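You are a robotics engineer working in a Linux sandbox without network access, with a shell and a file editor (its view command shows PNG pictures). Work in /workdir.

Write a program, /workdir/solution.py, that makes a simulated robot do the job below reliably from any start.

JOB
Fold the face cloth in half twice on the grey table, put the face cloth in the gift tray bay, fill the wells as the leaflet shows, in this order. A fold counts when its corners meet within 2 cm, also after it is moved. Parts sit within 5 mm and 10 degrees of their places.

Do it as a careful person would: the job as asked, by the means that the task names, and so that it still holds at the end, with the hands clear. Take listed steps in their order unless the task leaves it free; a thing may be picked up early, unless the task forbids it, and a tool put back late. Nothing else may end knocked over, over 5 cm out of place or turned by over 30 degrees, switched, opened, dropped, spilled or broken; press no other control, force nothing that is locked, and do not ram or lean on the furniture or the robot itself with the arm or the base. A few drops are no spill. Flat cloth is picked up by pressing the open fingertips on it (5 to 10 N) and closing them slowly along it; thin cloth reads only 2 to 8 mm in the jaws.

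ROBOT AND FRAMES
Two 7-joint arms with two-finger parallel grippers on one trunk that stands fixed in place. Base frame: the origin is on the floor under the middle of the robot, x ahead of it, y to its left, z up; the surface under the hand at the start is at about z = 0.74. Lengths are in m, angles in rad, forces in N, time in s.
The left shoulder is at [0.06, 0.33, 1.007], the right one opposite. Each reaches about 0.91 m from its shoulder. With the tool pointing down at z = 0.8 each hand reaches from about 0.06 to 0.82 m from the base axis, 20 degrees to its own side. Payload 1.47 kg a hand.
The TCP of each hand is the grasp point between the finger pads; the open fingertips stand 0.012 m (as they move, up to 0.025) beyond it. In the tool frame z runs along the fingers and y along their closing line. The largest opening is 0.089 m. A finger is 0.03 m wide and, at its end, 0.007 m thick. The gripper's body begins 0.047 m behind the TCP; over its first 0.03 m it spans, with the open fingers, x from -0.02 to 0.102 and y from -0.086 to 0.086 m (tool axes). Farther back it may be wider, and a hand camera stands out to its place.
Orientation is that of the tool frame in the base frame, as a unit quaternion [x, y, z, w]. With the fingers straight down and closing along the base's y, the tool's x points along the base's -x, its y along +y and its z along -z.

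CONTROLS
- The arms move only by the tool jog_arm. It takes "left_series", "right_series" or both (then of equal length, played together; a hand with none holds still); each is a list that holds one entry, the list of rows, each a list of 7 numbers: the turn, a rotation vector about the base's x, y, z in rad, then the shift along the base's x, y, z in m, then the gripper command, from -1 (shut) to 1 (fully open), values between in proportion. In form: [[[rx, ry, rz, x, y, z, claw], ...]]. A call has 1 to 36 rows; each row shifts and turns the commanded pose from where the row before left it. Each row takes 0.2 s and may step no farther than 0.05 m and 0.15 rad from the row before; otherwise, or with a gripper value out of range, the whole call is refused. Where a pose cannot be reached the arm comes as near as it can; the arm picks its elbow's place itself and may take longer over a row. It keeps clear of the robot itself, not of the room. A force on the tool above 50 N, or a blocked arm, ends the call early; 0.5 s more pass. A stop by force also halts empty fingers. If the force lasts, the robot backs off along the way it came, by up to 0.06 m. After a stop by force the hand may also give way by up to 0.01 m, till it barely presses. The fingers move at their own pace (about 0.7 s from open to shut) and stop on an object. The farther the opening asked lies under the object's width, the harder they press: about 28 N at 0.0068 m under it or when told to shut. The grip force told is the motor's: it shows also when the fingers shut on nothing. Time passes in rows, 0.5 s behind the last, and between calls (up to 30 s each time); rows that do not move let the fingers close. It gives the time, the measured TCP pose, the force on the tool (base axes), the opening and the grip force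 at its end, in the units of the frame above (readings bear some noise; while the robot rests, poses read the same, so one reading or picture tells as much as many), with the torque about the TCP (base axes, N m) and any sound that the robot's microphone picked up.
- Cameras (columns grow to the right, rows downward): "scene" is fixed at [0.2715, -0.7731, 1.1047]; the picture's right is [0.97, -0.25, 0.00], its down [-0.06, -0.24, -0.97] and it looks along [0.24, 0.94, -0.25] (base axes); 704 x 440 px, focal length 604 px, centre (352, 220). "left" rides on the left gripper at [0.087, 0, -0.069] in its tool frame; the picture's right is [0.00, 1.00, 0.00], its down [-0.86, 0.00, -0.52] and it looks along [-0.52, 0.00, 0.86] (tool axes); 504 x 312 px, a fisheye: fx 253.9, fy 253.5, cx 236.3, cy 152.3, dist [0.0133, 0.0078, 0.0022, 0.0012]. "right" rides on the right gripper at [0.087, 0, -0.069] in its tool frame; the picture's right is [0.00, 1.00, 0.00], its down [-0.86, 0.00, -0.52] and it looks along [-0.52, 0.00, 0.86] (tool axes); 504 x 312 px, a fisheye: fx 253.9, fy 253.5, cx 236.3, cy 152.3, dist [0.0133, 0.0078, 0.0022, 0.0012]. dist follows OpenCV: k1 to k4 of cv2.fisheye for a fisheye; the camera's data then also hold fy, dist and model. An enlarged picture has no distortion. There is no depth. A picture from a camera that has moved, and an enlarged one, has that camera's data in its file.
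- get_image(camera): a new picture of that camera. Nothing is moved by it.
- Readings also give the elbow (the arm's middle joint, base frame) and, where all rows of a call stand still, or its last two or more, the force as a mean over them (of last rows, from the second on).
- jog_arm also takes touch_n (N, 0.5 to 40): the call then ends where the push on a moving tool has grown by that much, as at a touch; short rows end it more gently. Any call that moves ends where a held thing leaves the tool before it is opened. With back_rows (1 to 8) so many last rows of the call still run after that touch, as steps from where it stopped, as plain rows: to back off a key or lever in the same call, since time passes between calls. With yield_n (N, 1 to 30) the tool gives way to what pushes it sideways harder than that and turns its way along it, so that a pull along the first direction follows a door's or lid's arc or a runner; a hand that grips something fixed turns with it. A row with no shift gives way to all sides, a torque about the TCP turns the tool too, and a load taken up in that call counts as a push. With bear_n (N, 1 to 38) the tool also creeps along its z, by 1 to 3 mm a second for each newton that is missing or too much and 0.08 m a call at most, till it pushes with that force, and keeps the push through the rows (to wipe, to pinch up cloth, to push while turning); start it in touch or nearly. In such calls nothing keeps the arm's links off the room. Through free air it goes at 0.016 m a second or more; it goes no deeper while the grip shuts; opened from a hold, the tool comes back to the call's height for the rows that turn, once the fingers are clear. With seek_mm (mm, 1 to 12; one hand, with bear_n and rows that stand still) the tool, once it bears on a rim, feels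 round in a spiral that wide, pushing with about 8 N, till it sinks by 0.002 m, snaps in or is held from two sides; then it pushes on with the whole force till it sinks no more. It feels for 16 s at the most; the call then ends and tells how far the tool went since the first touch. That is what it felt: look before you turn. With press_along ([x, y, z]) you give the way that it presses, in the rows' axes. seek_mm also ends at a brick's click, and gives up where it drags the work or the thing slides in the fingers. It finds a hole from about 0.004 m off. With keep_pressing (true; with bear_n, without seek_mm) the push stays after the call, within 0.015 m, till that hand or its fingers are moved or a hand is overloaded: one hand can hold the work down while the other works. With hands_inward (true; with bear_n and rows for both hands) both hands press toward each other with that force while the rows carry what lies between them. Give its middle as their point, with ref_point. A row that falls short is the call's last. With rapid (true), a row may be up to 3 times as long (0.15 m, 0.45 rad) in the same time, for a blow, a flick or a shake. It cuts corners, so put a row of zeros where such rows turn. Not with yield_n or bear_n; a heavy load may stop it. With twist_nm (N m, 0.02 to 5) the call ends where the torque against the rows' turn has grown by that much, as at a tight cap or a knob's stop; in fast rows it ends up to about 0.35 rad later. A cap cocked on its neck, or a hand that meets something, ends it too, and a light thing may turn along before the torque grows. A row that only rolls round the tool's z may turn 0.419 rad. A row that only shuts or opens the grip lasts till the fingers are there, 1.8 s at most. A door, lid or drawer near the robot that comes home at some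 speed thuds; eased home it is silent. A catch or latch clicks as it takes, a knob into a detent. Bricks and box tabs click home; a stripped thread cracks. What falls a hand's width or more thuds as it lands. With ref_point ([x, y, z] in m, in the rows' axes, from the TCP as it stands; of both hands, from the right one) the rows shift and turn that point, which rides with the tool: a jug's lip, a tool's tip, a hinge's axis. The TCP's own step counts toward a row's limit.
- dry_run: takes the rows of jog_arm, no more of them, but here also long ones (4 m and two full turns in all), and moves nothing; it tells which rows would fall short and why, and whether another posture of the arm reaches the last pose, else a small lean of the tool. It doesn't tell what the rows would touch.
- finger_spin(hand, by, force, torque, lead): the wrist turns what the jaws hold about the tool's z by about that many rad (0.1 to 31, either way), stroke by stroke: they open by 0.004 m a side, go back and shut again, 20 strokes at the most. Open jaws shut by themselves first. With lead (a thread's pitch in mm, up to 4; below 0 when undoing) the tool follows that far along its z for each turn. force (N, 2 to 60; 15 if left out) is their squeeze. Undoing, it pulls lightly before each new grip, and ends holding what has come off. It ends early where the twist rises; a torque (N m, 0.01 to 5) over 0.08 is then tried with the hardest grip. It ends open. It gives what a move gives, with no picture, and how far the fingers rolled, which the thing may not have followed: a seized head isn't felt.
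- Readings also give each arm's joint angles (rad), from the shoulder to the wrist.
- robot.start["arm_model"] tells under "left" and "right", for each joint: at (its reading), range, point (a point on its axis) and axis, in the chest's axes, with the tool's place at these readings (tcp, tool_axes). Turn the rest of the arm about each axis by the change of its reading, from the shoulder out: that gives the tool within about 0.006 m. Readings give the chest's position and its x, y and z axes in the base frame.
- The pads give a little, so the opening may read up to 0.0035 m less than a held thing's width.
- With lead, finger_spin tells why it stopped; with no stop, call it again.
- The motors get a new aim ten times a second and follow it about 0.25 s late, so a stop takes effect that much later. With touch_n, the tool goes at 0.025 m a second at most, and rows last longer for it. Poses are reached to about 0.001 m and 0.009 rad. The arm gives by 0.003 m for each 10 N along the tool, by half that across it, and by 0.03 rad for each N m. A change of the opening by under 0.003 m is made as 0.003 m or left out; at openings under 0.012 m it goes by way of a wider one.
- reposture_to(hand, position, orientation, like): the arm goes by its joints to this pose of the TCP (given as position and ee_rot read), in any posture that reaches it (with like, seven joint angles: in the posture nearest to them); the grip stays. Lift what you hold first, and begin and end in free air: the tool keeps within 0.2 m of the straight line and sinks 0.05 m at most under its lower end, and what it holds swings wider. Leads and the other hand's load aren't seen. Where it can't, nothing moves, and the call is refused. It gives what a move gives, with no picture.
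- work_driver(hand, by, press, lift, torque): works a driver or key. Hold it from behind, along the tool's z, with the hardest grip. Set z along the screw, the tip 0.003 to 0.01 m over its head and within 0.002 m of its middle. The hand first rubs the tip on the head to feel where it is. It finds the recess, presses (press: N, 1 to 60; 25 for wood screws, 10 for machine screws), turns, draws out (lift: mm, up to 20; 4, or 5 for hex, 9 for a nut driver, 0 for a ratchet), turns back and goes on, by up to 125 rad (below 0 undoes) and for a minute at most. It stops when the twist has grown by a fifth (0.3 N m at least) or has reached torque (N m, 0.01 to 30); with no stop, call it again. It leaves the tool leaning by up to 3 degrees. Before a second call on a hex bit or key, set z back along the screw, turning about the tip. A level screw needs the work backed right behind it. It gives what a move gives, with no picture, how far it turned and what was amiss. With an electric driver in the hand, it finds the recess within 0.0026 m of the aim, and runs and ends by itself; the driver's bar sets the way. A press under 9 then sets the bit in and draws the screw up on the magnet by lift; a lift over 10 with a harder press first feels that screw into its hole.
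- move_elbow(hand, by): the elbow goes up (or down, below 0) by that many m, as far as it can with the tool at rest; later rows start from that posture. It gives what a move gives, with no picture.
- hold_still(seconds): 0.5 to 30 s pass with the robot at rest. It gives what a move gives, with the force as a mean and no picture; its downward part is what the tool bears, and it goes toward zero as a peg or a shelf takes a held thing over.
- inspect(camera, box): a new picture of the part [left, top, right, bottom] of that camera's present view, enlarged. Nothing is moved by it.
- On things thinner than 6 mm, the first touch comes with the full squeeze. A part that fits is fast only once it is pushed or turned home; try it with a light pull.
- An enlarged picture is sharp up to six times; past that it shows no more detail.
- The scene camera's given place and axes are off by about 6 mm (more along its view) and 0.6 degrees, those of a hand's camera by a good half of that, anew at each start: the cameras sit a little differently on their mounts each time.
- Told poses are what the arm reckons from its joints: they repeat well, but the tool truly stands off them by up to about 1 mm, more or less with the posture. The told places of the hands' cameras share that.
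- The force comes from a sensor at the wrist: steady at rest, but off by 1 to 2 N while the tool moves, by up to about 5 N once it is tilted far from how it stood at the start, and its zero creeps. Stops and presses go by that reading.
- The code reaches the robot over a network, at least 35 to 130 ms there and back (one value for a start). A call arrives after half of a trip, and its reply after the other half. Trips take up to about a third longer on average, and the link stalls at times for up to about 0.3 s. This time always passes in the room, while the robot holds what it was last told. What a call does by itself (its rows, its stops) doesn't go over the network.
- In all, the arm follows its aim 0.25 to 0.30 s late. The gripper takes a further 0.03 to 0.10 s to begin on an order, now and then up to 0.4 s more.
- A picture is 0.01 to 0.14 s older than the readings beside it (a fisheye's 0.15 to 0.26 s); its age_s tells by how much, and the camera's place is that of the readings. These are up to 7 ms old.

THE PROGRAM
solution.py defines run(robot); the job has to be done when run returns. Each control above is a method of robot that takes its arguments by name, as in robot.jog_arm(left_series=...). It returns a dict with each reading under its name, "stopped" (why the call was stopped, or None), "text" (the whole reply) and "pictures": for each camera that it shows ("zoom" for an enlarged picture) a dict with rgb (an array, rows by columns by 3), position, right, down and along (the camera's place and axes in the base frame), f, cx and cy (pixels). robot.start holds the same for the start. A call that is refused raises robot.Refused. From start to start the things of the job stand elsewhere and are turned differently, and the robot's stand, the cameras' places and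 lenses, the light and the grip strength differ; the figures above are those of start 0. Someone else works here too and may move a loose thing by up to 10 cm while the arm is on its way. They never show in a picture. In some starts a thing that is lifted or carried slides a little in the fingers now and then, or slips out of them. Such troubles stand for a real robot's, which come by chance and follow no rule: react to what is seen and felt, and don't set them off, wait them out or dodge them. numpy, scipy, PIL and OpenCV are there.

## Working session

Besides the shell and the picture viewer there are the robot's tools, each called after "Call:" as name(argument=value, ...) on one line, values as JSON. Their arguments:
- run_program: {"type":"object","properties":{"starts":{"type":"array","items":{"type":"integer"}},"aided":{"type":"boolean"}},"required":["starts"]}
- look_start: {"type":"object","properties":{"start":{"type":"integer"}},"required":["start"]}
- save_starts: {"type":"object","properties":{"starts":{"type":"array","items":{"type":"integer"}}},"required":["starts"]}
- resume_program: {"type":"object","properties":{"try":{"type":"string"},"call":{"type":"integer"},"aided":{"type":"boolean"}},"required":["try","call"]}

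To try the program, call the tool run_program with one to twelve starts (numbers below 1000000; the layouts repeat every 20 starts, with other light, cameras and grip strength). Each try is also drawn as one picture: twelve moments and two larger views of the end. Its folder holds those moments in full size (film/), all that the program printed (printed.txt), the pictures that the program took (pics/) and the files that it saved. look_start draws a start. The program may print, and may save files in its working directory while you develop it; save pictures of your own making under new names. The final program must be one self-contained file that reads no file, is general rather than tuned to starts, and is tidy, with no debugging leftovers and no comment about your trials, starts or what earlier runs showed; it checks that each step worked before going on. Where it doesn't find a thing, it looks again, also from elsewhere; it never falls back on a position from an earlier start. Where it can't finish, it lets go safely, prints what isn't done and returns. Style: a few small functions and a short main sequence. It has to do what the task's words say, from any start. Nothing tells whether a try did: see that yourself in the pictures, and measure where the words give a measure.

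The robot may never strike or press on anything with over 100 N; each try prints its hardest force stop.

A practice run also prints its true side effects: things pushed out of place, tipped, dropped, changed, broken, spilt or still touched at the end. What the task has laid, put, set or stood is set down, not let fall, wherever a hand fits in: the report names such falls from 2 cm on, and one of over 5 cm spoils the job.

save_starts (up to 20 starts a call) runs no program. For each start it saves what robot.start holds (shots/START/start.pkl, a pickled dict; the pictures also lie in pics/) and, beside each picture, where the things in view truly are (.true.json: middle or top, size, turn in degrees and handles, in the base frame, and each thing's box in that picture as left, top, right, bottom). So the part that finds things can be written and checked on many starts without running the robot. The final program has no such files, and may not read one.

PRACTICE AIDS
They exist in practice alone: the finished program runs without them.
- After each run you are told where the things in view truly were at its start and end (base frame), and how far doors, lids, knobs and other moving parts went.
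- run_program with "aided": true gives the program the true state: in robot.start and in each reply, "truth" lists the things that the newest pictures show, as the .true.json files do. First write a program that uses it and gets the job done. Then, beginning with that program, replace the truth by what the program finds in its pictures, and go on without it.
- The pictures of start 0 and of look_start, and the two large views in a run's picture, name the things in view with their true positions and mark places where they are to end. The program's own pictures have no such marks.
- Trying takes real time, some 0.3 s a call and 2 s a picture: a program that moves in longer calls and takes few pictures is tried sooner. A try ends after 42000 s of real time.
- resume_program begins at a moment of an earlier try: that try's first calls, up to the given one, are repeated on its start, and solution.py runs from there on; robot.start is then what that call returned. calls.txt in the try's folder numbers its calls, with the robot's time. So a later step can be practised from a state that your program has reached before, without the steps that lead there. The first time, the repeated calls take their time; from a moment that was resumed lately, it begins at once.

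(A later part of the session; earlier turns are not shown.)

```bash
cd /workdir; cat src/e_stray.py
```

```text
# ---------------------------------------------------------------- seeing a part that fell

Stray = namedtuple("Stray", "kind middle axis")  # the axis runs from the foot to the top


def kind_map(picture, kind, known):
    """Per pixel: the colour's logarithm, and whether it is that of such a part's body (nan on known parts) and of its cap."""
    hue, saturation, brightness = cv2.split(cv2.cvtColor(np.nan_to_num(picture["rgb"]), cv2.COLOR_RGB2HSV))
    table = np.percentile(brightness[saturation < 0.2], 65)
    body = (saturation < 0.2) & (brightness > min(1.2 * table, (table + 255) / 2))
    if kind == "vial":
        body = 0.7 * body + (is_brown(hue, saturation, brightness) & (saturation > 0.6))
    elif kind != "balm":
        body = is_soap(kind, hue, saturation)
    others = [at_height(at, (TABLE + top) / 2) + rims(radius + 2 * MM, top - TABLE) for at, radius, top in known]
    body = without(dict(picture, rgb=body[..., None]), others)["rgb"]
    cap = np.clip(2 - 3 * brightness / table, 0, 1) * (saturation < 0.4) if kind == "vial" else body
    layers = np.dstack([np.log(picture["rgb"] + 10), body, cap]).astype(np.float32)
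    layers[np.isnan(picture["rgb"][..., 0])] = np.nan
    return dict(picture, rgb=layers)


def read(picture, points):
    """What a picture holds at points in space; nan outside it."""
    uv, (rows, columns) = np.rint(pixels(picture, points)).astype(int), picture["rgb"].shape[:2]
    inside = (uv >= 0).all(-1) & (uv < [columns, rows]).all(-1)
    return np.where(inside[..., None], picture["rgb"][uv[..., 1] % rows, uv[..., 0] % columns], np.nan)


def likeness(maps, shape, middles, axes, slack):
    """For many poses of a part, how well (up to 1) its outline and colours agree with the pictures."""
    levels = np.r_[np.tile(np.linspace(0.05, 0.95, 8), 2), np.zeros(5), np.ones(5)][:, None]
    arc = np.radians([30, 60, 90, 120, 150])
    around = np.r_[np.zeros(8), np.full(8, np.pi), -arc, arc][:, None]
    radii, scores = np.where(levels < 0.76, shape.width / 2, shape.top), []
    for picture in maps:
        sight = middles - picture["position"]
        side = unit(np.cross(axes, sight))
        outer = np.cross(side, axes) * -np.sign((axes * sight).sum(-1, keepdims=True))
        spokes = np.cos(around) * side[:, None] + np.sin(around) * outer[:, None]
        core, inner, beyond = (read(picture, middles[:, None] + (levels - 0.5) * (shape.height + 2 * grown) * axes[:, None]
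                                    + (radii + grown) * spokes) for grown in (-6 * MM, -slack, slack))
        colour = np.where(levels[:, 0] < 0.76, core[..., 3], core[..., 4]) * (1 - 0.7 * np.nan_to_num(beyond[..., 3]))
        edge = dist(inner[..., :3], beyond[..., :3])
        scores.append(np.nan_to_num(colour * (edge + 0.05) / (edge + 0.3), nan=0.2).mean(1))
    return np.mean(scores, 0)


def half_height(shape, axes):
    """How far a part reaches below its middle."""
    return abs(axes[..., 2]) * shape.height / 2 + dist(axes[..., :2], 0) * shape.width / 2


def fit_stray(pictures, kind, xy, known):
    """The pose of a part that lies anyhow at one of some places, off the `known` parts; and how well it fits."""
    shape, maps, chance = SHAPES[kind], [kind_map(picture, kind, known) for picture in pictures], np.random.default_rng(0)
    middles = np.vstack([at_height(xy, TABLE + z) for z in np.arange(0.009, 0.07, 0.005)])
    shown = np.array([read(picture, middles)[:, 3] for picture in maps])
    middles = middles[((shown > 0).sum(0) >= 2) & ~(shown == 0).any(0)]
    if not len(middles):
        return None, 0
    middles, axes = chance.choice(middles, 3000), chance.normal(size=(3000, 3))
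    for spread in np.geomspace(0.5, 0.02, 14):
        axes = unit(axes)
        middles[:, 2] = np.maximum(middles[:, 2], TABLE + half_height(shape, axes))
        scores = likeness(maps, shape, middles, axes, (1 + 5 * spread) * MM)
        best = np.argsort(-scores)[:100]
        stray = Stray(kind, middles[best[0]], axes[best[0]])
        middles, axes = (np.tile(kept[best], (12, 1)) + np.r_[np.zeros((100, 3)), chance.normal(0, size * spread, (1100, 3))]
                         for kept, size in ((middles, 0.014), (axes, 0.8)))
        axes[-200:] *= -1
    return stray, scores.max()


def sight_stray(scene, kind, spot):
    """A part near a spot that is not among the known ones, and how well it shows. It may stand on the foam or the cloth."""
    pictures, shape, known = scene.all_round(spot), SHAPES[kind], scene.standing()
    xy = grid(spot, 0.1)[::3, ::3].reshape(-1, 2)
    stray, score = fit_stray(pictures, kind, xy[xy[:, 0] < scene.tray[0] + 0.125], known)
    if shape is not SOAP and score > 0.55 and stray.axis[2] < 0.9:
        return stray, score
    for ground in [TABLE + 0.022] if shape is SOAP else [TABLE, FOAM]:
        for part in find_parts(pictures, grid(spot, 0.11), ground=ground):
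            new = all(dist(part.at, at) > 0.012 for at, _, _ in known)
            if part.kind == kind and new and (shape is not SOAP or scene.off_cloth(part.at) < 0.01):
                return Stray(kind, at_height(part.at, ground + shape.height / 2), UP), 1
    return stray, score


def find_stray(scene, kind, near):
    """Looks for a part that is astray round a place, then further and further from it. None if there is none in reach."""
    scene.arms.asked["right"] = OPEN
    spots = [np.array([x, scene.tray[1] + y]) for x in scene.edge + np.array([0.08, 0.22, 0.36]) for y in np.arange(-0.16, 0.5, 0.16)]
    for spot in filter(in_range, [near, *sorted(spots, key=lambda spot: dist(spot, near))]):
        stray, score = sight_stray(scene, kind, spot)
        if score > 0.35 and dist(stray.middle[:2], spot) > 0.06 and in_range(stray.middle):
            stray, score = sight_stray(scene, kind, stray.middle[:2])
        if score > (0.53 if SHAPES[kind] is SOAP else 0.45) and in_range(stray.middle):
            return stray
    return None


def shows_boss(picture, xy):
    """Whether the soap at a place shows the raised middle of its top side."""
    return roundness([picture], grid(xy, 0.03), TABLE + SOAP.height, 0.0075)[26:35, 26:35].max() > 0.25


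def cap_side(picture, middle, axis):
    """1 if a lying balm's cap lies toward `axis`, else -1: the cap's edge shows as a thin dark line."""
    strip = grid((0, 0), (0.024, 0.005))
    light = colours(picture, middle[:2] + strip[..., :1] * axis[:2] + strip[..., 1:] * toward(heading(axis) + 90), TABLE + BALM.width)
    line = np.median(cv2.morphologyEx(light.mean(2), cv2.MORPH_BLACKHAT, np.ones((5, 1))), 1)
    return 1 if line[-12:-3].max() > line[3:12].max() else -1


def settled(scene, stray):
    """The exact pose of a part that stands or lies on the bare table; None if it leans or rests on something."""
    shape = SHAPES[stray.kind]
    axis = UP * np.sign(stray.axis[2]) if abs(stray.axis[2]) > 0.7 else unit(stray.axis * [1, 1, 0])
    middle = at_height(stray.middle[:2], TABLE + half_height(shape, axis))
    if off_tray(scene.tray, middle[:2]) < shape.width / 2 or axis @ stray.axis < 0.85 or stray.middle[2] > middle[2] + 0.01:
        return None
    picture = scene.arms.look("right", middle + half_height(shape, axis) * UP, 20, 0.17, 0.05)
    if shape is SOAP and axis[2]:
        if circle(picture, middle[:2], TABLE + shape.height, shape.width / 2 - 0.7 * MM) is None:
            return None
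        axis = UP if shows_boss(picture, middle[:2]) else -UP
    elif shape is BALM:
        axis = UP if axis[2] else axis * cap_side(picture, middle, axis)
    if shape is not SOAP and axis[2] > 0 and top_near(picture, stray.kind, middle[:2]) is None:
        return None
    return Stray(stray.kind, middle, axis)


# ---------------------------------------------------------------- putting a fallen part right

TURNING_LEANS = np.linspace(-30, 60, 7)


def turning_points(facing):
    """The low points that hand, camera and part sweep in tipping the part over, from its place on the table."""
    body = [[x, y, -back] for x in np.arange(-0.03, 0.12, 0.028) for y in np.arange(-0.07, 0.08, 0.02)
            for back in np.arange(0.07, 0.18, 0.025) if x < 0.04 or abs(y) < 0.04]
    turns = [tool(facing, lean) for lean in TURNING_LEANS]
    part = [rims(0.012, length, tool(facing)[:, 0]) for length in (0, 0.04, 0.08)]
    points = np.vstack([np.r_[finger_points(turn, 0.055), body @ turn.T] for turn in turns] + part)
    return points[points[:, 2] < 0.07] + 0.012 * UP


def turning_reach(xy, facing):
    turns = [tool(facing, lean) for lean in TURNING_LEANS[[0, -1]]]
    return all(in_reach("right", tips_at(xy, TABLE, turn), turn, 0.02) for turn in turns)


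def turning_facing(scene, stray):
    """A facing with which a part can be tipped over where it lies, or None."""
    xy = stray.middle[:2]
    facings = (90, 75, 105) if stray.axis[2] else [heading(stray.axis) % 180]
    return next((facing for facing in facings if abs(facing - 90) < 40 and xy[0] > scene.edge + 0.04 and turning_reach(xy, facing)
                 and scene.room(at_height(xy, TABLE) + turning_points(facing)) > 0.004), None)


def turning_place(scene):
    """The place for tipping a part over with the fewest others in the way, and the zone that has to be clear for it."""
    points = turning_points(90)
    swept = {shape.height: KDTree(points[points[:, 2] < shape.height + 0.01, :2]) for shape in SHAPES.values()}

    def zone(place):
        return lambda xy, shape: swept[shape.height].query(xy - place)[0] - shape.width / 2 - 0.012

    places = grid((scene.edge + 0.085, scene.tray[1] + 0.05), (0.025, 0.12))[::12, ::12].reshape(-1, 2)
    place = min(places, key=lambda at: len(in_way(scene, zone(at))) + 9 * (not turning_reach(at, 90)) - at[0])
    return place, zone(place)


def reach_down(arms, shape, tips, turn, play=0.018):
    """Brings the open fingers round a part with their tips at a point, or as low as they get."""
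    opening, grasp = shape.width + play, tips - turn[:, 2] * tip_length(shape.width)
    arms.travel(right=Via(at_height(grasp[:2], TABLE + 0.14), turn, opening))
    arms.move({"right": [Via(at_height(grasp[:2], max(grasp[2] + 0.04, TABLE + 0.1)), turn), Via()]})
    if arms.move({"right": [Via(grasp, turn)]}, touch_n=3):
        arms.move({"right": [Via(arms.pose("right")[0] + (MM + tip_length(shape.width) - tip_length(opening)) * UP)]})


def grip(arms, shape, middle):
    """Closes the fingers on a part. Gives its middle in the tool frame; None if it is missed or more is caught with it."""
    arms.move({"right": [Via(opening=0.0), Via()]})
    tcp, turn = arms.pose("right")
    return (middle - tcp) @ turn * [1, 0, 1] if holds(arms, shape) and arms.width("right") < shape.width + 0.0012 else None


def possible_holds(stray):
    """The ways to take a part, as its shape between the jaws, a facing and a shift from its middle: across it, or by its ends."""
    def facings(angle):
        return [facing for facing in angle + np.arange(-360, 361, 180) if -70 < facing < 130]

    shape, angle = SHAPES[stray.kind], heading(stray.axis)
    if abs(stray.axis[2]) > 0.75:
        return [(shape, facing, 0) for facing in range(-70, 121, 10)]
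    shifts = [0] if shape is SOAP else np.arange(-0.035, 0.036 if shape is BALM else 0.011, 0.005)
    across = [(shape, facing, shift * stray.axis) for facing in facings(angle) for shift in shifts]
    by_ends = [(shape._replace(width=shape.height), facing, at_height(shift * toward(facing), 0))
               for facing in facings(angle + 90) for shift in (-0.01, 0, 0.01)]
    return across + by_ends * bool(shape is not SOAP and abs(stray.axis[2]) < 0.2)


def best_hold(scene, stray, chance):
    """The hold that leaves the fingers most room, not always the same: shape between the jaws, fingertips' place, turn and play."""
    shape = SHAPES[stray.kind]
    depth = 0.003 if shape is SOAP else 0.0 if abs(stray.axis[2]) > 0.75 else shape.width / 2 + 0.003

    def rated(between, facing, shift, lean, play):
        turn = tool(facing, np.clip(least_lean("right", stray.middle[:2], TABLE + 0.03, facing), lean, 35))
        turn = within_reach("right", Via(tips_at(stray.middle[:2], TABLE + 0.02, turn), turn), stray.middle).turn
        tips = stray.middle + shift + 0.015 * turn[2, 0] * at_height(toward(facing), 1)
        room = min(scene.room(tips + finger_points(turn, between.width + gap)) for gap in (0, play))
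        cost = 0.1 * np.linalg.norm(shift) + 0.02 * turn[2, 2] + 2e-5 * abs(facing - 40) + 0.005 * (between is not shape)
        return min(room, 0.006, play / 3) - cost + 0.002 * chance.random(), between, tips - depth * UP, turn, play

    choices = product(possible_holds(stray), (0, 35), (0.01, 0.018))
    return max((rated(*hold, lean, play) for hold, lean, play in choices), key=lambda way: way[0])[1:]


def move_aside(scene, stray, chance, place=None):
    """Takes a part as it lies and lays it on the turning place, or else on a free spot. Gives where it is let go."""
    arms, shape = scene.arms, SHAPES[stray.kind]
    between, tips, turn, play = best_hold(scene, stray, chance)
    facing, lean = facing_and_lean(turn)
    if shape is not SOAP and between is shape:
        slope = np.degrees(np.arctan2(stray.axis[2], stray.axis[:2] @ toward(facing)))
        lean = np.clip(lean - ((slope + 45) % 90 - 45), -20, 50)
    xy, facing = free_spot(scene, stray.kind, stray.middle[:2], lean) if place is None else (place, 90 * (between is shape))
    reach_down(arms, between, tips, turn, play)
    middle = grip(arms, between, stray.middle)
    if middle is not None:
        turns = turns_to(arms, tool(facing, lean), 8 + int(dist(xy, stray.middle[:2]) / 0.022))
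        load = np.r_[finger_points(turn, between.width) + tips - stray.middle, rims(shape.width / 2, shape.height, stray.axis)] @ turn
        route = low_route(scene, np.array([load @ t.T for t in turns]), stray.middle[:2], xy)
        sag = 0.012 + abs(middle[0])  # held off its middle, the part may swing down
        way = [foot_at(middle, at[:2], at[2] + sag, t) for at, t in zip(route, turns)]
        if follow(scene, between, middle, [Via(arms.pose("right")[0] + 0.02 * UP)] + way):
            arms.move({"right": [foot_at(middle, xy, TABLE, turns[-1])]}, touch_n=3)
    let_go(arms, between)
    xy = stray.middle[:2] if middle is None else foot_place(arms, middle)[:2]
    scene.note_tray()
    return xy


def tip_over(scene, stray, facing):
    """Stands a part up by quarter turns about the closing line. Between two of them it rests within the loose fingers."""
    arms, shape, xy = scene.arms, SHAPES[stray.kind], stray.middle[:2]
    way = 1 if stray.axis[2] or stray.axis[:2] @ toward(facing) > 0 else -1
    turns, ahead = [tool(facing, lean) for lean in TURNING_LEANS[::way]], way * at_height(toward(facing), 0)
    heights = [half_height(shape, axis) for axis in ((-UP, ahead, UP) if stray.axis[2] else (ahead, UP))]
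    for stroke, (before, after) in enumerate(zip(heights, heights[1:])):
        below, behind = np.minimum(np.array([before, after]) - 0.002 - 0.015 * abs(np.array(turns)[[0, -1], 2, 0]), 0.01)
        tips = at_height(xy, TABLE + before - below) - behind * ahead
        if stroke == 0:
            reach_down(arms, shape, tips, turns[0])
        else:
            back = [Via(tips_at(tips[:2], TABLE + 0.003, turn, shape.width), turn) for turn in turns[::-1]]
            arms.move({"right": [Via(opening=shape.width + 0.008), Via(), *back, Via()]})
        middle = grip(arms, shape, at_height(xy, TABLE + before))
        if middle is None:
            break
        arc = [foot_at(middle, xy, TABLE + 0.007 + before * np.cos(angle) + after * np.sin(angle), turn)
               for angle, turn in zip(np.linspace(0, np.pi / 2, len(turns)), turns)]
        if not follow(scene, shape, middle, arc):
            break
        arms.move({"right": [Via(arc[-1].tcp - 0.012 * UP, arc[-1].turn)]}, touch_n=2)
    let_go(arms, shape)


def stand_up(scene, kind, near):
    """Finds a part that is astray and takes the step that is due, till it stands upright on the table."""
    chance = np.random.default_rng(int(scene.arms.now["time"]))
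    for _ in range(8):
        stray = find_stray(scene, kind, near)
        if stray is None:
            return
        near, level = stray.middle[:2], settled(scene, stray)
        facing, (place, zone) = level and turning_facing(scene, level), turning_place(scene)
        if level and level.axis[2] > 0:
            return scene.parts.append(Part(kind, level.middle[:2]))
        if facing:
            tip_over(scene, level, facing)
        elif not level and abs(stray.axis[2]) > 0.75:
            near = move_aside(scene, stray, chance)
        elif not in_way(scene, zone):
            near = move_aside(scene, level or stray, chance, place)
        else:
            scene.fallen = [stray]
            cleared, scene.fallen = clear_away(scene, zone), []
            if not cleared:
                return


def tidy_up(scene):
    """Looks at everything afresh, and at parts in new places closely. Parts astray are found and stood on the table."""
    known = scene.parts
    scene.note_tray()
    scene.note_wells()
    scene.note_parts(scene.overview())
    for part in scene.parts:
        if all(part.kind != old.kind or dist(part.at, old.at) > 0.012 for old in known):
            level = settled(scene, Stray(part.kind, at_height(part.at, TABLE), UP))
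            if level is None or level.axis[2] < 0:
                scene.parts, scene.lost = [p for p in scene.parts if p is not part], part.at
    for kind in scene.missing():
        print(f"A part does not stand on the table ({kind}); looking for it.")
        unseen = [old.at for old in known if old.kind == kind and all(dist(old.at, p.at) > 0.012 for p in scene.parts)]
        stand_up(scene, kind, [*unseen, scene.lost][0])
```

```bash
cd /workdir; cat src/f_cloth.py
```

```text
# ---------------------------------------------------------------- seeing the cloth

SIDE = 0.275
Corner = namedtuple("Corner", "at inward index doubt")
Cloth = namedtuple("Cloth", "outline middle along length width folds ragged")


def is_yellow(rgb, card):
    """The cloth's yellow. Glare washes it out, so pale yellow counts too, except where it may be the tray's card."""
    red, green, blue = np.moveaxis(np.nan_to_num(rgb), 2, 0)
    strong = np.where(card, green - blue > 0.26 * (green + 10), red - blue > np.where(green > 238, 30, 0.28 * (red + 10)))
    return strong & (green - blue > 0.62 * (red - blue)) & (green - blue < 1.5 * (red - blue))


def cloth_outline(picture, near, within, z=TABLE + 0.004, tray=None):
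    """The outline of the largest yellow patch: anticlockwise, a point for each mm. None if there is no large one."""
    xy = grid(near, within)
    yellow = is_yellow(colours(picture, xy, z), tray is not None and off_tray(tray, xy) < 0.012)
    mask = cv2.morphologyEx(yellow.astype(np.uint8), cv2.MORPH_CLOSE, np.ones((3, 3)))
    contour = max(cv2.findContours(mask, cv2.RETR_EXTERNAL, cv2.CHAIN_APPROX_NONE)[0], key=cv2.contourArea, default=None)
    if contour is None or cv2.contourArea(contour) < 3000:
        return None
    line = gaussian_filter1d(xy[contour[:, 0, 1], contour[:, 0, 0]], 1.5, axis=0, mode="wrap")
    line = line[::int(np.sign(cross(line, np.roll(line, -1, 0)).sum()))]
    length = np.cumsum(dist(line, np.roll(line, 1, 0)))
    return np.transpose([np.interp(np.arange(0, length[-1], MM), length, c, period=length[-1]) for c in line.T])


def straight(points):
    """Middle, direction and roughness of a run of points."""
    middle = points.mean(0)
    _, spread, axes = np.linalg.svd(points - middle, full_matrices=False)
    return middle, axes[0] * np.sign(axes[0] @ (points[-1] - points[0])), spread[1] / np.sqrt(len(points))


def find_corners(outline):
    """The corners of an outline. The cloth's own are sharp and square with straight sides: they leave little doubt."""
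    def opening(u, v):
        return np.degrees(np.arctan2(cross(u, v), (u * v).sum(-1))) % 360

    angles = opening(np.roll(outline, -18, 0) - outline, np.roll(outline, 18, 0) - outline)
    corners = []
    for index in np.flatnonzero((angles < 135) & (-angles == maximum_filter1d(-angles, 31, mode="wrap"))):
        (p, u, rough_u), (q, v, rough_v) = (straight(outline[(index + way * np.arange(6, 45)) % len(outline)]) for way in (1, -1))
        if 25 < opening(u, v) < 150:
            tip = p + u * cross(q - p, v) / cross(u, v)
            blunt = dist(outline, tip).min()
            doubt = abs(opening(u, v) - 90) / 15 + blunt / 0.004 + max(rough_u, rough_v) / MM
            corners.append(Corner(tip if blunt < 0.006 else outline[index], heading(u + v), index, doubt))
    return corners


def corner_near(outline, xy, within):
    corners = [c for c in find_corners(outline) if dist(c.at, xy) < within] if outline is not None else []
    return min(corners, key=lambda c: c.doubt, default=None)


def askew(right, left):
    """By how much each of two corners is turned from lying square to the line between them."""
    angle = heading(left.at - right.at)
    return {"right": wrap(right.inward - angle - 45), "left": wrap(left.inward - angle - 135)}


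def corner_pair(outline):
    """Two of the cloth's own corners with their whole edge lying open, the cloth to the left of it; or None."""
    corners = [c for c in find_corners(outline) if c.doubt < 2.6]
    pairs = []
    for a, b in permutations(corners, 2):
        length, angle = (b.index - a.index) % len(outline) * MM, heading(b.at - a.at)
        if 0.7 * SIDE < length < 1.15 * SIDE and dist(a.at, b.at) > 0.6 * SIDE and max(map(abs, askew(a, b).values())) < 55:
            pairs.append((a.doubt + b.doubt + abs(wrap(angle - 80)) / 45 + abs(length - SIDE) / 0.04, a, b))
    return min(pairs, key=lambda pair: pair[0])[1:] if pairs else None


def inner_edge(picture, outline):
    """How far inside its outline the cloth shows the dark edge of a layer."""
    xy = grid(outline.mean(0), 0.18)
    light = np.nan_to_num(colours(picture, xy, TABLE + 0.015))[..., :2].mean(2)
    dark = light < 0.94 * cv2.morphologyEx(light, cv2.MORPH_CLOSE, np.ones((9, 9))) - 1
    inside = cv2.fillPoly(np.zeros(dark.shape, np.uint8), [np.rint((outline - xy[0, 0]) / MM).astype(np.int32)[:, ::-1]], 1)
    return np.sort(cv2.distanceTransform(inside, cv2.DIST_L2, 3) * dark, axis=None)[-25] * MM


def as_cloth(picture, outline, along):
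    """The rectangle that the cloth fits, its length about `along` if it is square, and how often it is folded."""
    steps = np.roll(outline, -10, 0) - outline
    angle = np.degrees(np.angle(np.sum((steps[:, 0] + 1j * steps[:, 1]) ** 4))) / 4
    angle += 90 * np.round(wrap(along - angle) / 90)
    axes = toward(np.array([angle, angle + 90]))
    low, high = np.percentile(outline @ axes.T, [6, 94], axis=0)
    length, width = high - low
    if width > 1.5 * length:
        return as_cloth(picture, outline, (angle + 90) % 180)
    filled = cross(outline, np.roll(outline, -1, 0)).sum() / 2 / np.prod(np.ptp(outline @ axes.T, axis=0))
    fits = [filled > 0.85 and abs(length - SIDE / folds) < 0.022 and abs(width - SIDE / 2) < 0.018 for folds in (1, 2)]
    return Cloth(outline, (low + high) / 2 @ axes, angle, length, width, int(np.dot(fits, (1, 2))), inner_edge(picture, outline) > 0.028)


def look_at_cloth(scene, near, along):
    """The cloth as seen from straight above. It is looked for round `near`, then further afield."""
    scene.arms.asked["left"] = OPEN
    for spot in (near, (0.5, 0.4), (0.55, 0.1), (0.65, 0.3), (0.5, -0.1)):
        for _ in range(3):
            picture = scene.arms.look("left", at_height(spot, TABLE), outward("left", spot) / 2, 0.42, 0.28, 25, 5)
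            outline = cloth_outline(picture, spot, 0.27, TABLE + 0.01, scene.tray)
            if outline is None:
                break
            if abs(outline - spot).max() < 0.23:
                scene.note_cloth(outline)
                return as_cloth(picture, outline, along)
            spot = (outline.min(0) + outline.max(0)) / 2
    raise Trouble("the face cloth was not found")


# ---------------------------------------------------------------- folding the cloth

CORNER_INSET, CORNER_GAP, HELD_SIDE = 0.02, 0.04, 0.238
CORNER_LEAN = {"left": 0, "right": 30}
# Where a held corner is let go, from the one below it: how far back, how much more per degree that it lay askew, how far inward.
CORNER_GOAL = {"left": (0.024, 0.00025, 0.010), "right": (0.0275, -0.0006, 0.023)}
# Where the strip's right end is pinched and let go, from its middle: along it, and toward its far side.
END_GRIP, END_GOAL, END_GAP = (-0.1135, 0.0), (0.080, 0.0025), 0.044
CLOTH_PATIENCE = 900  # s; after that the wells are filled, whether the cloth lies in the bay or not
BRINK = 0.033  # how far from the table's edge the folded cloth's middle lies when its open side juts out


def pinch(arms, hand, xy, turn, gap, force=7, top=0.012):
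    """Presses the open fingertips on the cloth and closes them along it. Tells whether cloth is in the jaws."""
    arms.move({hand: [fingers_at(xy, top + 0.03, turn, gap), fingers_at(xy, top, turn, gap), Via()]})
    arms.move({hand: [fingers_at(xy, -0.01, turn, gap)]}, touch_n=5)
    arms.move({hand: [Via(), Via(opening=0.0), Via()]}, bear_n=force, press_along=[0, 0, -1])
    return has_cloth(arms, hand)


def has_cloth(arms, hand):
    return arms.width(hand) > 0.0012


def release(arms, hands, gap):
    arms.move({hand: [Via(opening=gap), Via(), Via(arms.pose(hand)[0] + 0.09 * UP)] for hand in hands})


def release_toward(arms, angle, sweep=0.0):
    """Opens the left pinch toward an angle, where the cloth ends. The rear finger stays: it would drag the cloth back."""
    stages = ((0, 0, 0.014), (0.007, 0, None), (0.014, 0, 0.029), (0.021, 0, 0.044), (0.021, 0, 0.056), (0.021, 0.005, None),
              (0.021 + sweep, 0.012, None), (0.021 + sweep, 0.08, None))
    tcp, _ = arms.pose("left")
    arms.move({"left": [Via(tcp + at_height(shift * toward(angle), rise), None, gap) for shift, rise, gap in stages]}, step=0.025)


def drag(scene, outline, about, shift, twist):
    """Slides the cloth by its leading part, so that the point `about` moves by `shift` and the rest trails flat."""
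    arms, contour = scene.arms, outline.astype(np.float32)
    spots = grid(outline.mean(0), 0.15)[::5, ::5].reshape(-1, 2)
    depth = np.array([cv2.pointPolygonTest(contour, tuple(spot), True) for spot in spots])
    start = spots[((spots - about) @ unit(shift) - 3 * np.maximum(0.035 - depth, 0)).argmax()]
    end = about + shift + dist(start, about) * toward(heading(start - about) + twist)
    end[0] = max(end[0], scene.edge + 0.04)
    facing = heading(end - start) % 180 - 90
    turn = reaching("left", start, 0, facing)
    arms.travel(left=fingers_at(start, 0.12, turn, 0.05))
    if pinch(arms, "left", start, turn, 0.05, top=0.04):
        arms.move({"left": [fingers_at(start + 0.1 * (end - start), 0.03, turn),
                            fingers_at(end, 0.025, reaching("left", end, 0, facing + twist))]}, step=0.035)
    release(arms, ["left"], 0.05)
    return outline.mean(0) + end - start


def shake_out(scene, outline, start):
    """Hangs the cloth from its likeliest corner and trails it over the table, which brings other corners to light."""
    arms, middle = scene.arms, outline.mean(0)
    tip = outline[dist(outline, middle).argmax()]
    corners = [c for c in find_corners(outline) if c.at[0] > scene.edge + 0.01 and off_tray(scene.tray, c.at) > 0.03]
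    corner = min(corners + [Corner(tip, heading(middle - tip), 0, 9)], key=lambda c: c.doubt)
    xy = corner.at + CORNER_INSET * toward(corner.inward)
    turn = reaching("left", xy, 0, corner.inward % 180 - 90)
    arms.travel(left=fingers_at(xy, 0.12, turn, CORNER_GAP))
    if pinch(arms, "left", xy, turn, CORNER_GAP, top=0.03):
        stations = (((-0.03, 0), 0.36), ((-0.02, 0.1), 0.27), ((0.01, 0.22), 0.13), ((0.04, 0.33), 0.015))
        way = [fingers_at(xy, 0.05, turn), fingers_at((xy + middle) / 2, 0.25, turn)]
        arms.move({"left": way + [fingers_at(start + shift, height, tool(-15)) for shift, height in stations]}, step=0.04)
    release(arms, ["left"], CORNER_GAP)
    return start + [0, 0.15]


def corner_turn(hand, xy, height, angle=90, lean=0):
    """How a hand stands at its end of an edge that runs at `angle`: it closes along its corner's diagonal."""
    return reaching(hand, xy, height, angle - (135 if hand == "left" else 45), max(lean, CORNER_LEAN[hand]))


def corner_hold(hand, xy, height, angle=90, lean=0, opening=None):
    return fingers_at(xy, height, corner_turn(hand, xy, height, angle, lean), opening)


def can_take(scene, right, left, askew=30):
    angle = heading(left.at - right.at)
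    return (abs(wrap(angle - 85)) < askew and off_tray(scene.tray, right.at) > 0.04 and
            all(corner.at[0] > scene.edge + 0.02 and
                facing_and_lean(corner_turn(hand, corner.at + CORNER_INSET * toward(corner.inward), 0, angle))[1] < 50
                for hand, corner in (("right", right), ("left", left))))


def spreading_pair(scene, outline, start):
    """Two places by which to spread the cloth out: the ends of a long straight stretch of its far side, corners if may be."""
    steps = np.roll(outline, -10, 0) - np.roll(outline, 10, 0)
    places = find_corners(outline) + [Corner(outline[i], heading(steps[i]) + 90, i, 4) for i in range(0, len(outline), 15)]

    def merit(pair):
        a, b = pair
        stretch = np.roll(outline, -a.index, 0)[:(b.index - a.index) % len(outline) + 1]
        bulge = abs(cross(stretch - a.at, unit(b.at - a.at))).max()
        return dist(a.at, b.at) - 4 * bulge - 0.015 * (min(a.doubt, 4) + min(b.doubt, 4)) + 0.3 * (a.at[0] + b.at[0])

    pairs = [(a, b) for a, b in permutations(places, 2) if dist(a.at, b.at) > 0.15 and start[1] - 0.045 < a.at[1] < b.at[1]]
    return next((pair for pair in sorted(pairs, key=merit, reverse=True) if can_take(scene, *pair, 55)), None)


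def take_corners(arms, right, left):
    """Pinches up a corner with each hand, after a close look at it. Tells whether both are held."""
    corners, angle = {"right": right, "left": left}, heading(left.at - right.at)
    arms.travel(**{hand: corner_hold(hand, c.at, 0.14, angle, opening=CORNER_GAP) for hand, c in corners.items()})
    arms.move({hand: [corner_hold(hand, c.at + CORNER_INSET * toward(c.inward), 0.055, angle, opening=CORNER_GAP), Via()]
               for hand, c in corners.items()})
    for hand, corner in corners.items():
        picture = arms.picture(hand, at_height(corner.at, TABLE), 0.08)
        corner = corner_near(cloth_outline(picture, corner.at, 0.1), corner.at, 0.02) or corner
        xy = corner.at + CORNER_INSET * toward(corner.inward)
        if not pinch(arms, hand, xy, corner_turn(hand, xy, 0, angle), CORNER_GAP):
            return False
    return True


def abreast(start, span, *stations, lean=0):
    """The ways of both hands, `span` apart, through stations given as (distance ahead of `start`, height)."""
    return {hand: [corner_hold(hand, start + [x, span * (hand == "left")], height, lean=lean) for x, height in stations]
            for hand in SHOULDER}


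def both_hold(arms):
    return all(has_cloth(arms, hand) for hand in SHOULDER)


def hang(arms, start, span):
    """Lifts the cloth with the hands `span` apart, then pulls it taut. Gives their distance."""
    rise = abreast(start, span, (0, 0.15), (0.03, 0.29))
    if arms.move({hand: [Via(arms.pose(hand)[0] + 0.03 * UP)] + way for hand, way in rise.items()}, step=0.04) or not both_hold(arms):
        return span
    before = arms.pose("left")[0]
    arms.move({"left": [Via(before + [0, 0.33 - span, 0])]}, touch_n=2)
    return span + arms.pose("left")[0][1] - before[1] - 0.005


def run_up(start):
    """How far ahead of `start` the hanging cloth is set down: trailing it from there unrolls its lower edge."""
    return np.clip(0.84 - dist(start, SHOULDER["right"][:2]), 0, 0.11)


def lay_flat(arms, start, span):
    """Trails the hanging cloth over the table toward the robot and lets go: its far side comes to lie open."""
    far = run_up(start)
    arms.move(abreast(start, span, (far + 0.03, 0.32), (far + 0.02, 0.24), (far - 0.06, 0.18), (-0.105, 0.14 - far), (-0.11, 0.02)), step=0.03)
    release(arms, SHOULDER, CORNER_GAP)


def first_fold(arms, start, span, skews):
    """Lays the hanging cloth's lower half on the table and the held corners on its corners. Tells whether those showed."""
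    far = run_up(start)
    arms.move(abreast(start, span, (far + 0.03, 0.3), (far + 0.04, 0.25), (-0.04, 0.21), (-0.11, 0.15), (-0.185, 0.085)), step=0.03)
    arms.move(abreast(start, span, (-0.14, 0.095), (-0.11, 0.09), (-0.11, 0.09), lean=15), step=0.03)
    lower = {}
    for hand in SHOULDER:
        xy = start + [0.015, span + 0.014 if hand == "left" else -0.014]
        corner = corner_near(cloth_outline(arms.picture(hand, at_height(xy, TABLE), 0.1), xy, 0.1), xy, 0.05)
        if corner is None or corner.at[0] < start[0] - 0.018 or not both_hold(arms):
            return False
        lower[hand] = corner.at
    if abs(dist(*lower.values()) - SIDE) > 0.025:
        return False
    angle = heading(lower["left"] - lower["right"])
    ahead, inward = toward(angle - 90), {"right": toward(angle), "left": -toward(angle)}
    goal = {hand: lower[hand] - (back + max(rate * skews[hand], 0)) * ahead + inset * inward[hand]
            for hand, (back, rate, inset) in CORNER_GOAL.items()}
    excess = max(dist(*goal.values()) - span - 0.006, 0)
    arms.move({hand: [corner_hold(hand, goal[hand] + excess / 2 * inward[hand] - back * ahead, height, angle)
                      for back, height in ((0.025, 0.06), (0.005, 0.03), (0, 0.012))] for hand in goal}, step=0.025)
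    release(arms, SHOULDER, 0.018)
    return True


def open_and_fold(scene, cloth, start, tries):
    """One step toward the first fold: drags the cloth within reach, shakes or spreads it out, or folds it. Gives its new place."""
    arms, corners = scene.arms, corner_pair(cloth.outline)
    ready = corners and can_take(scene, *corners)
    twist = corners and wrap(80 - heading(corners[1].at - corners[0].at))
    goal, right_end = start + [-0.01, -0.015], cloth.outline[cloth.outline[:, 1].argmin()]
    if corners and not ready and abs(twist) < 45 and tries % 3 < 2:
        return drag(scene, cloth.outline, corners[0].at, goal - corners[0].at, twist)
    pair = corners if ready else spreading_pair(scene, cloth.outline, start)
    if pair is None and right_end[1] > goal[1] + 0.04 and tries % 3 < 2:
        return drag(scene, cloth.outline, right_end, goal - right_end, 0)
    if pair is None or (not ready and tries % 6 == 5):
        return shake_out(scene, cloth.outline, start)
    if take_corners(arms, *pair):
        span = hang(arms, start, min(0.75 * SIDE, dist(pair[0].at, pair[1].at) - 0.01))
        if not (ready and abs(span - HELD_SIDE) < 0.018 and both_hold(arms) and first_fold(arms, start, span, askew(*pair))):
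            lay_flat(arms, start, span)
    else:
        release(arms, SHOULDER, CORNER_GAP)
    arms.travel(right=REST["right"])
    return start + [-0.02, 0.12]


def turn_over(arms, strip, turn):
    """Carries the pinched right end of the strip over its middle in an arc, and lets go on top of the left end."""
    start, end = strip.middle + np.array([END_GRIP, END_GOAL]) @ toward(strip.along - np.array([0, 90]))
    arms.move({"left": [fingers_at(start + (end - start) * (2 * s + 1 - np.cos(np.pi * s)) / 4,
                                   0.008 + 0.08 * np.sin(np.pi * s) + 0.02 * s, turn) for s in np.arange(1, 11) / 10]}, step=0.035)
    release_toward(arms, strip.along, 0.035)


def second_fold(arms, strip):
    """Pinches both layers in the middle of the strip's right end, and turns that over onto the left end."""
    start, turn = strip.middle + END_GRIP[0] * toward(strip.along), reaching("left", strip.middle, 0.08, strip.along - 90)
    arms.travel(left=fingers_at(start, 0.1, turn, END_GAP))
    for force in (7, 9, 10):
        if pinch(arms, "left", start, turn, END_GAP + (force - 7) * 2 * MM, force) and arms.width("left") > 0.0076:
            return turn_over(arms, strip, turn)
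        release_toward(arms, strip.along + 180)


def smooth(arms, square):
    """Brushes over the folded cloth toward its open side, which turns over an end that lies folded back."""
    ahead, turn = toward(square.along), reaching("left", square.middle, 0, square.along - 90)
    stations = ((-0.035, 0.1), (-0.035, 0.045), (-0.015, 0.029), (0.07, 0.027), (0.08, 0.09))
    way = [fingers_at(square.middle + shift * ahead, height, turn, 0.014) for shift, height in stations]
    arms.travel(left=way[0])
    arms.move({"left": way[1:]}, step=0.025)


def slide(arms, square, goal, facing, twist):
    """Slides the folded cloth under the open fingertips till its middle is at `goal`, and turns it by `twist`."""
    turn, there = reaching("left", square.middle, 0, facing), reaching("left", goal, 0, facing + twist)
    arms.travel(left=fingers_at(square.middle, 0.12, turn, OPEN))
    arms.move({"left": [fingers_at(square.middle, 0.04, turn, OPEN), Via()]})
    arms.move({"left": [fingers_at(square.middle, -0.005, turn, OPEN)]}, touch_n=3)
    height = arms.pose("left")[0][2] - fingers_at(square.middle, 0, turn, OPEN).tcp[2]
    arms.move({"left": [fingers_at(goal, height, there, OPEN), Via()]}, step=0.025, swing=0.12, bear_n=3, press_along=[0, 0, -1])
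    arms.move({"left": [Via(arms.pose("left")[0] + 0.07 * UP)]})


def overhang(arms, square):
    """How far the upper layers jut out beyond the lowest one at the cloth's open corner, seen from the side at the brink."""
    corner = square.middle + np.array([square.length, square.width]) / 2 @ toward(square.along - np.array([0, 90]))
    picture = arms.look("left", at_height(corner, TABLE + 0.01), 90, 0.17, 0.045, -22, -62)
    xy = grid(corner, (0.04, 0.05))
    cloth = xy[cv2.medianBlur(is_yellow(colours(picture, xy, TABLE), False).astype(np.uint8), 3) > 0]
    lowest = max(cloth, key=lambda at: at @ toward(114), default=corner)
    return np.max(lowest[0] - cloth[cloth[:, 1] > lowest[1] - 0.04, 0], initial=0)


def lower_finger_at(xy, height, turn, opening=0.0):
    """The Via that puts the tip of a rolled hand's lower finger over xy, at a height above the table."""
    gap = max(opening, 0.01)
    return Via(at_height(xy, TABLE + height) + turn @ [0, gap / 2, -tip_length(gap)], turn, opening)


def take_open_side(scene, square):
    """Clamps all layers where the cloth's open side juts out over the table's edge. Tells whether they are held."""
    arms, turn = scene.arms, tool(90, 0, 60)
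    xy = np.array([scene.edge - 0.006, (square.middle + toward(square.along) * square.length / 2)[1]])
    arms.travel(left=fingers_at(xy - [0.02, 0], 0.14, tool(90), 0.075))
    way = [lower_finger_at(xy - [back, 0], height, turn, 0.075) for back, height in ((0.05, 0.04), (0.05, -0.03), (0, -0.03), (0, -0.006))]
    if not arms.move({"left": way}, step=0.03) and arms.arrived("left", way[-1]):
        arms.move({"left": [lower_finger_at(xy, -0.003, turn, gap) for gap in (0.06, 0.045, 0.03, 0.015, 0, 0, 0)]})
        if arms.width("left") > 0.009:
            return True
    arms.move({"left": [way[-1], *way[1::-1], fingers_at(xy, 0.14, tool(90), 0.075)]}, step=0.03)
    return False


def lay_in_bay(scene, roll):
    """Lays the clamped cloth in the bay, its fold first. The less the hand is rolled, the more the top half ends drawn back."""
    arms, here = scene.arms, scene.arms.pose("left")[0][:2]

    def over_bay(along, height, most):
        xy, turn = on_tray(scene.tray, np.add(BAY_MIDDLE, (0, along))), tool(scene.tray[2], 0, min(roll, most))
        return within_reach("left", lower_finger_at(xy, height, turn), at_height(xy, TABLE + height))

    way = [lower_finger_at(here + [ahead, 0], height, tool(90, 0, angle))
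           for ahead, height, angle in ((0.025, 0.04, 50), (0.055, 0.095, 35), (0.1, 0.15, 20))]
    way += [over_bay(*station) for station in ((0.22, 0.15, 20), (-0.055, 0.145, 25), (-0.055, 0.145, 25))]
    if not arms.move({"left": way}, step=0.03) and has_cloth(arms, "left"):
        stations = ((-0.055, 0.115, 28), (-0.03, 0.095, 37), (0.003, 0.065, 46), (0.028, 0.04, 50), (0.033, 0.028, 50))
        arms.move({"left": [over_bay(*station) for station in stations] + [Via()]}, step=0.025)
    tcp, turn = arms.pose("left")
    free = tcp + 0.013 * turn[:, 1]
    arms.move({"left": [Via(free, None, 0.036), Via(), Via(free - 0.05 * turn[:, 2]), Via(free - 0.06 * turn[:, 2] + 0.06 * UP)]}, step=0.02)


def make_room(scene, start):
    """Accounts for all parts, drawing the cloth aside if one may be under it, and clears them off the folding place."""
    cloth = look_at_cloth(scene, start + [0.06, 0.04], 90)
    if scene.missing():
        scene.arms.travel(left=REST["left"])
        scene.note_parts(scene.overview() + scene.all_round(scene.tray[:2] + [-0.18, 0.28]))
    if scene.missing():
        scene.arms.travel(right=REST["right"])
        scene.lost = cloth.middle
        cloth = look_at_cloth(scene, drag(scene, cloth.outline, cloth.middle, np.array([-0.14, 0.1]), 20), 90)
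    scene.arms.travel(left=REST["left"])
    if scene.missing():
        attempt(scene.arms, tidy_up, scene)
    for _ in range(4):
        if not attempt(scene.arms, clear_away, scene, lambda xy, shape: start[1] - (0.06 if shape is SOAP else 0.12) - xy[..., 1]):
            attempt(scene.arms, tidy_up, scene)
    scene.arms.travel(right=REST["right"]._replace(opening=OPEN))
    return cloth.middle


def cloth_into_bay(scene):
    """Looks at the cloth and takes the step that is due, till it lies folded twice in the middle of the bay."""
    arms = scene.arms
    start = np.array([scene.edge + 0.145, scene.tray[1] + 0.355])
    near, along, smoothed, tries = make_room(scene, start), 90, False, 0
    while arms.now["time"] < CLOTH_PATIENCE:
        cloth = look_at_cloth(scene, near, along)
        near, along, bay = cloth.middle, cloth.along, on_tray(scene.tray, BAY_MIDDLE)
        brink = np.array([scene.edge + BRINK, min(0.58, start[1] + 0.39)])
        if cloth.folds == 2 and cloth.ragged and not smoothed:
            smooth(arms, cloth)
        elif cloth.folds == 0 or cloth.ragged:
            near, along, tries = open_and_fold(scene, cloth, start, tries), 90, tries + 1
        elif cloth.folds == 1:
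            second_fold(arms, cloth)
        elif dist(near, bay) < 0.014:
            arms.travel(left=REST["left"])
            return True
        elif dist(near, bay) < 0.06:
            slide(arms, cloth, bay, (along + 45) % 90 - 45, (scene.tray[2] - along + 45) % 90 - 45)
        elif abs(near[0] - brink[0]) > 0.005 or abs(near[1] - brink[1]) > 0.03 or abs(wrap(along - 180)) > 8:
            slide(arms, cloth, brink, along % 360 - 180, 180 - along % 360)
            near, along = brink, 180
        else:
            scene.note_tray()
            arms.travel(right=REST["right"])
            roll = 20 if overhang(arms, cloth) > 0.0175 else 50
            if take_open_side(scene, cloth):
                lay_in_bay(scene, roll)
                near, along = on_tray(scene.tray, BAY_MIDDLE), scene.tray[2] + 90
        smoothed = cloth.ragged
    raise Trouble("the face cloth would not fold")
```

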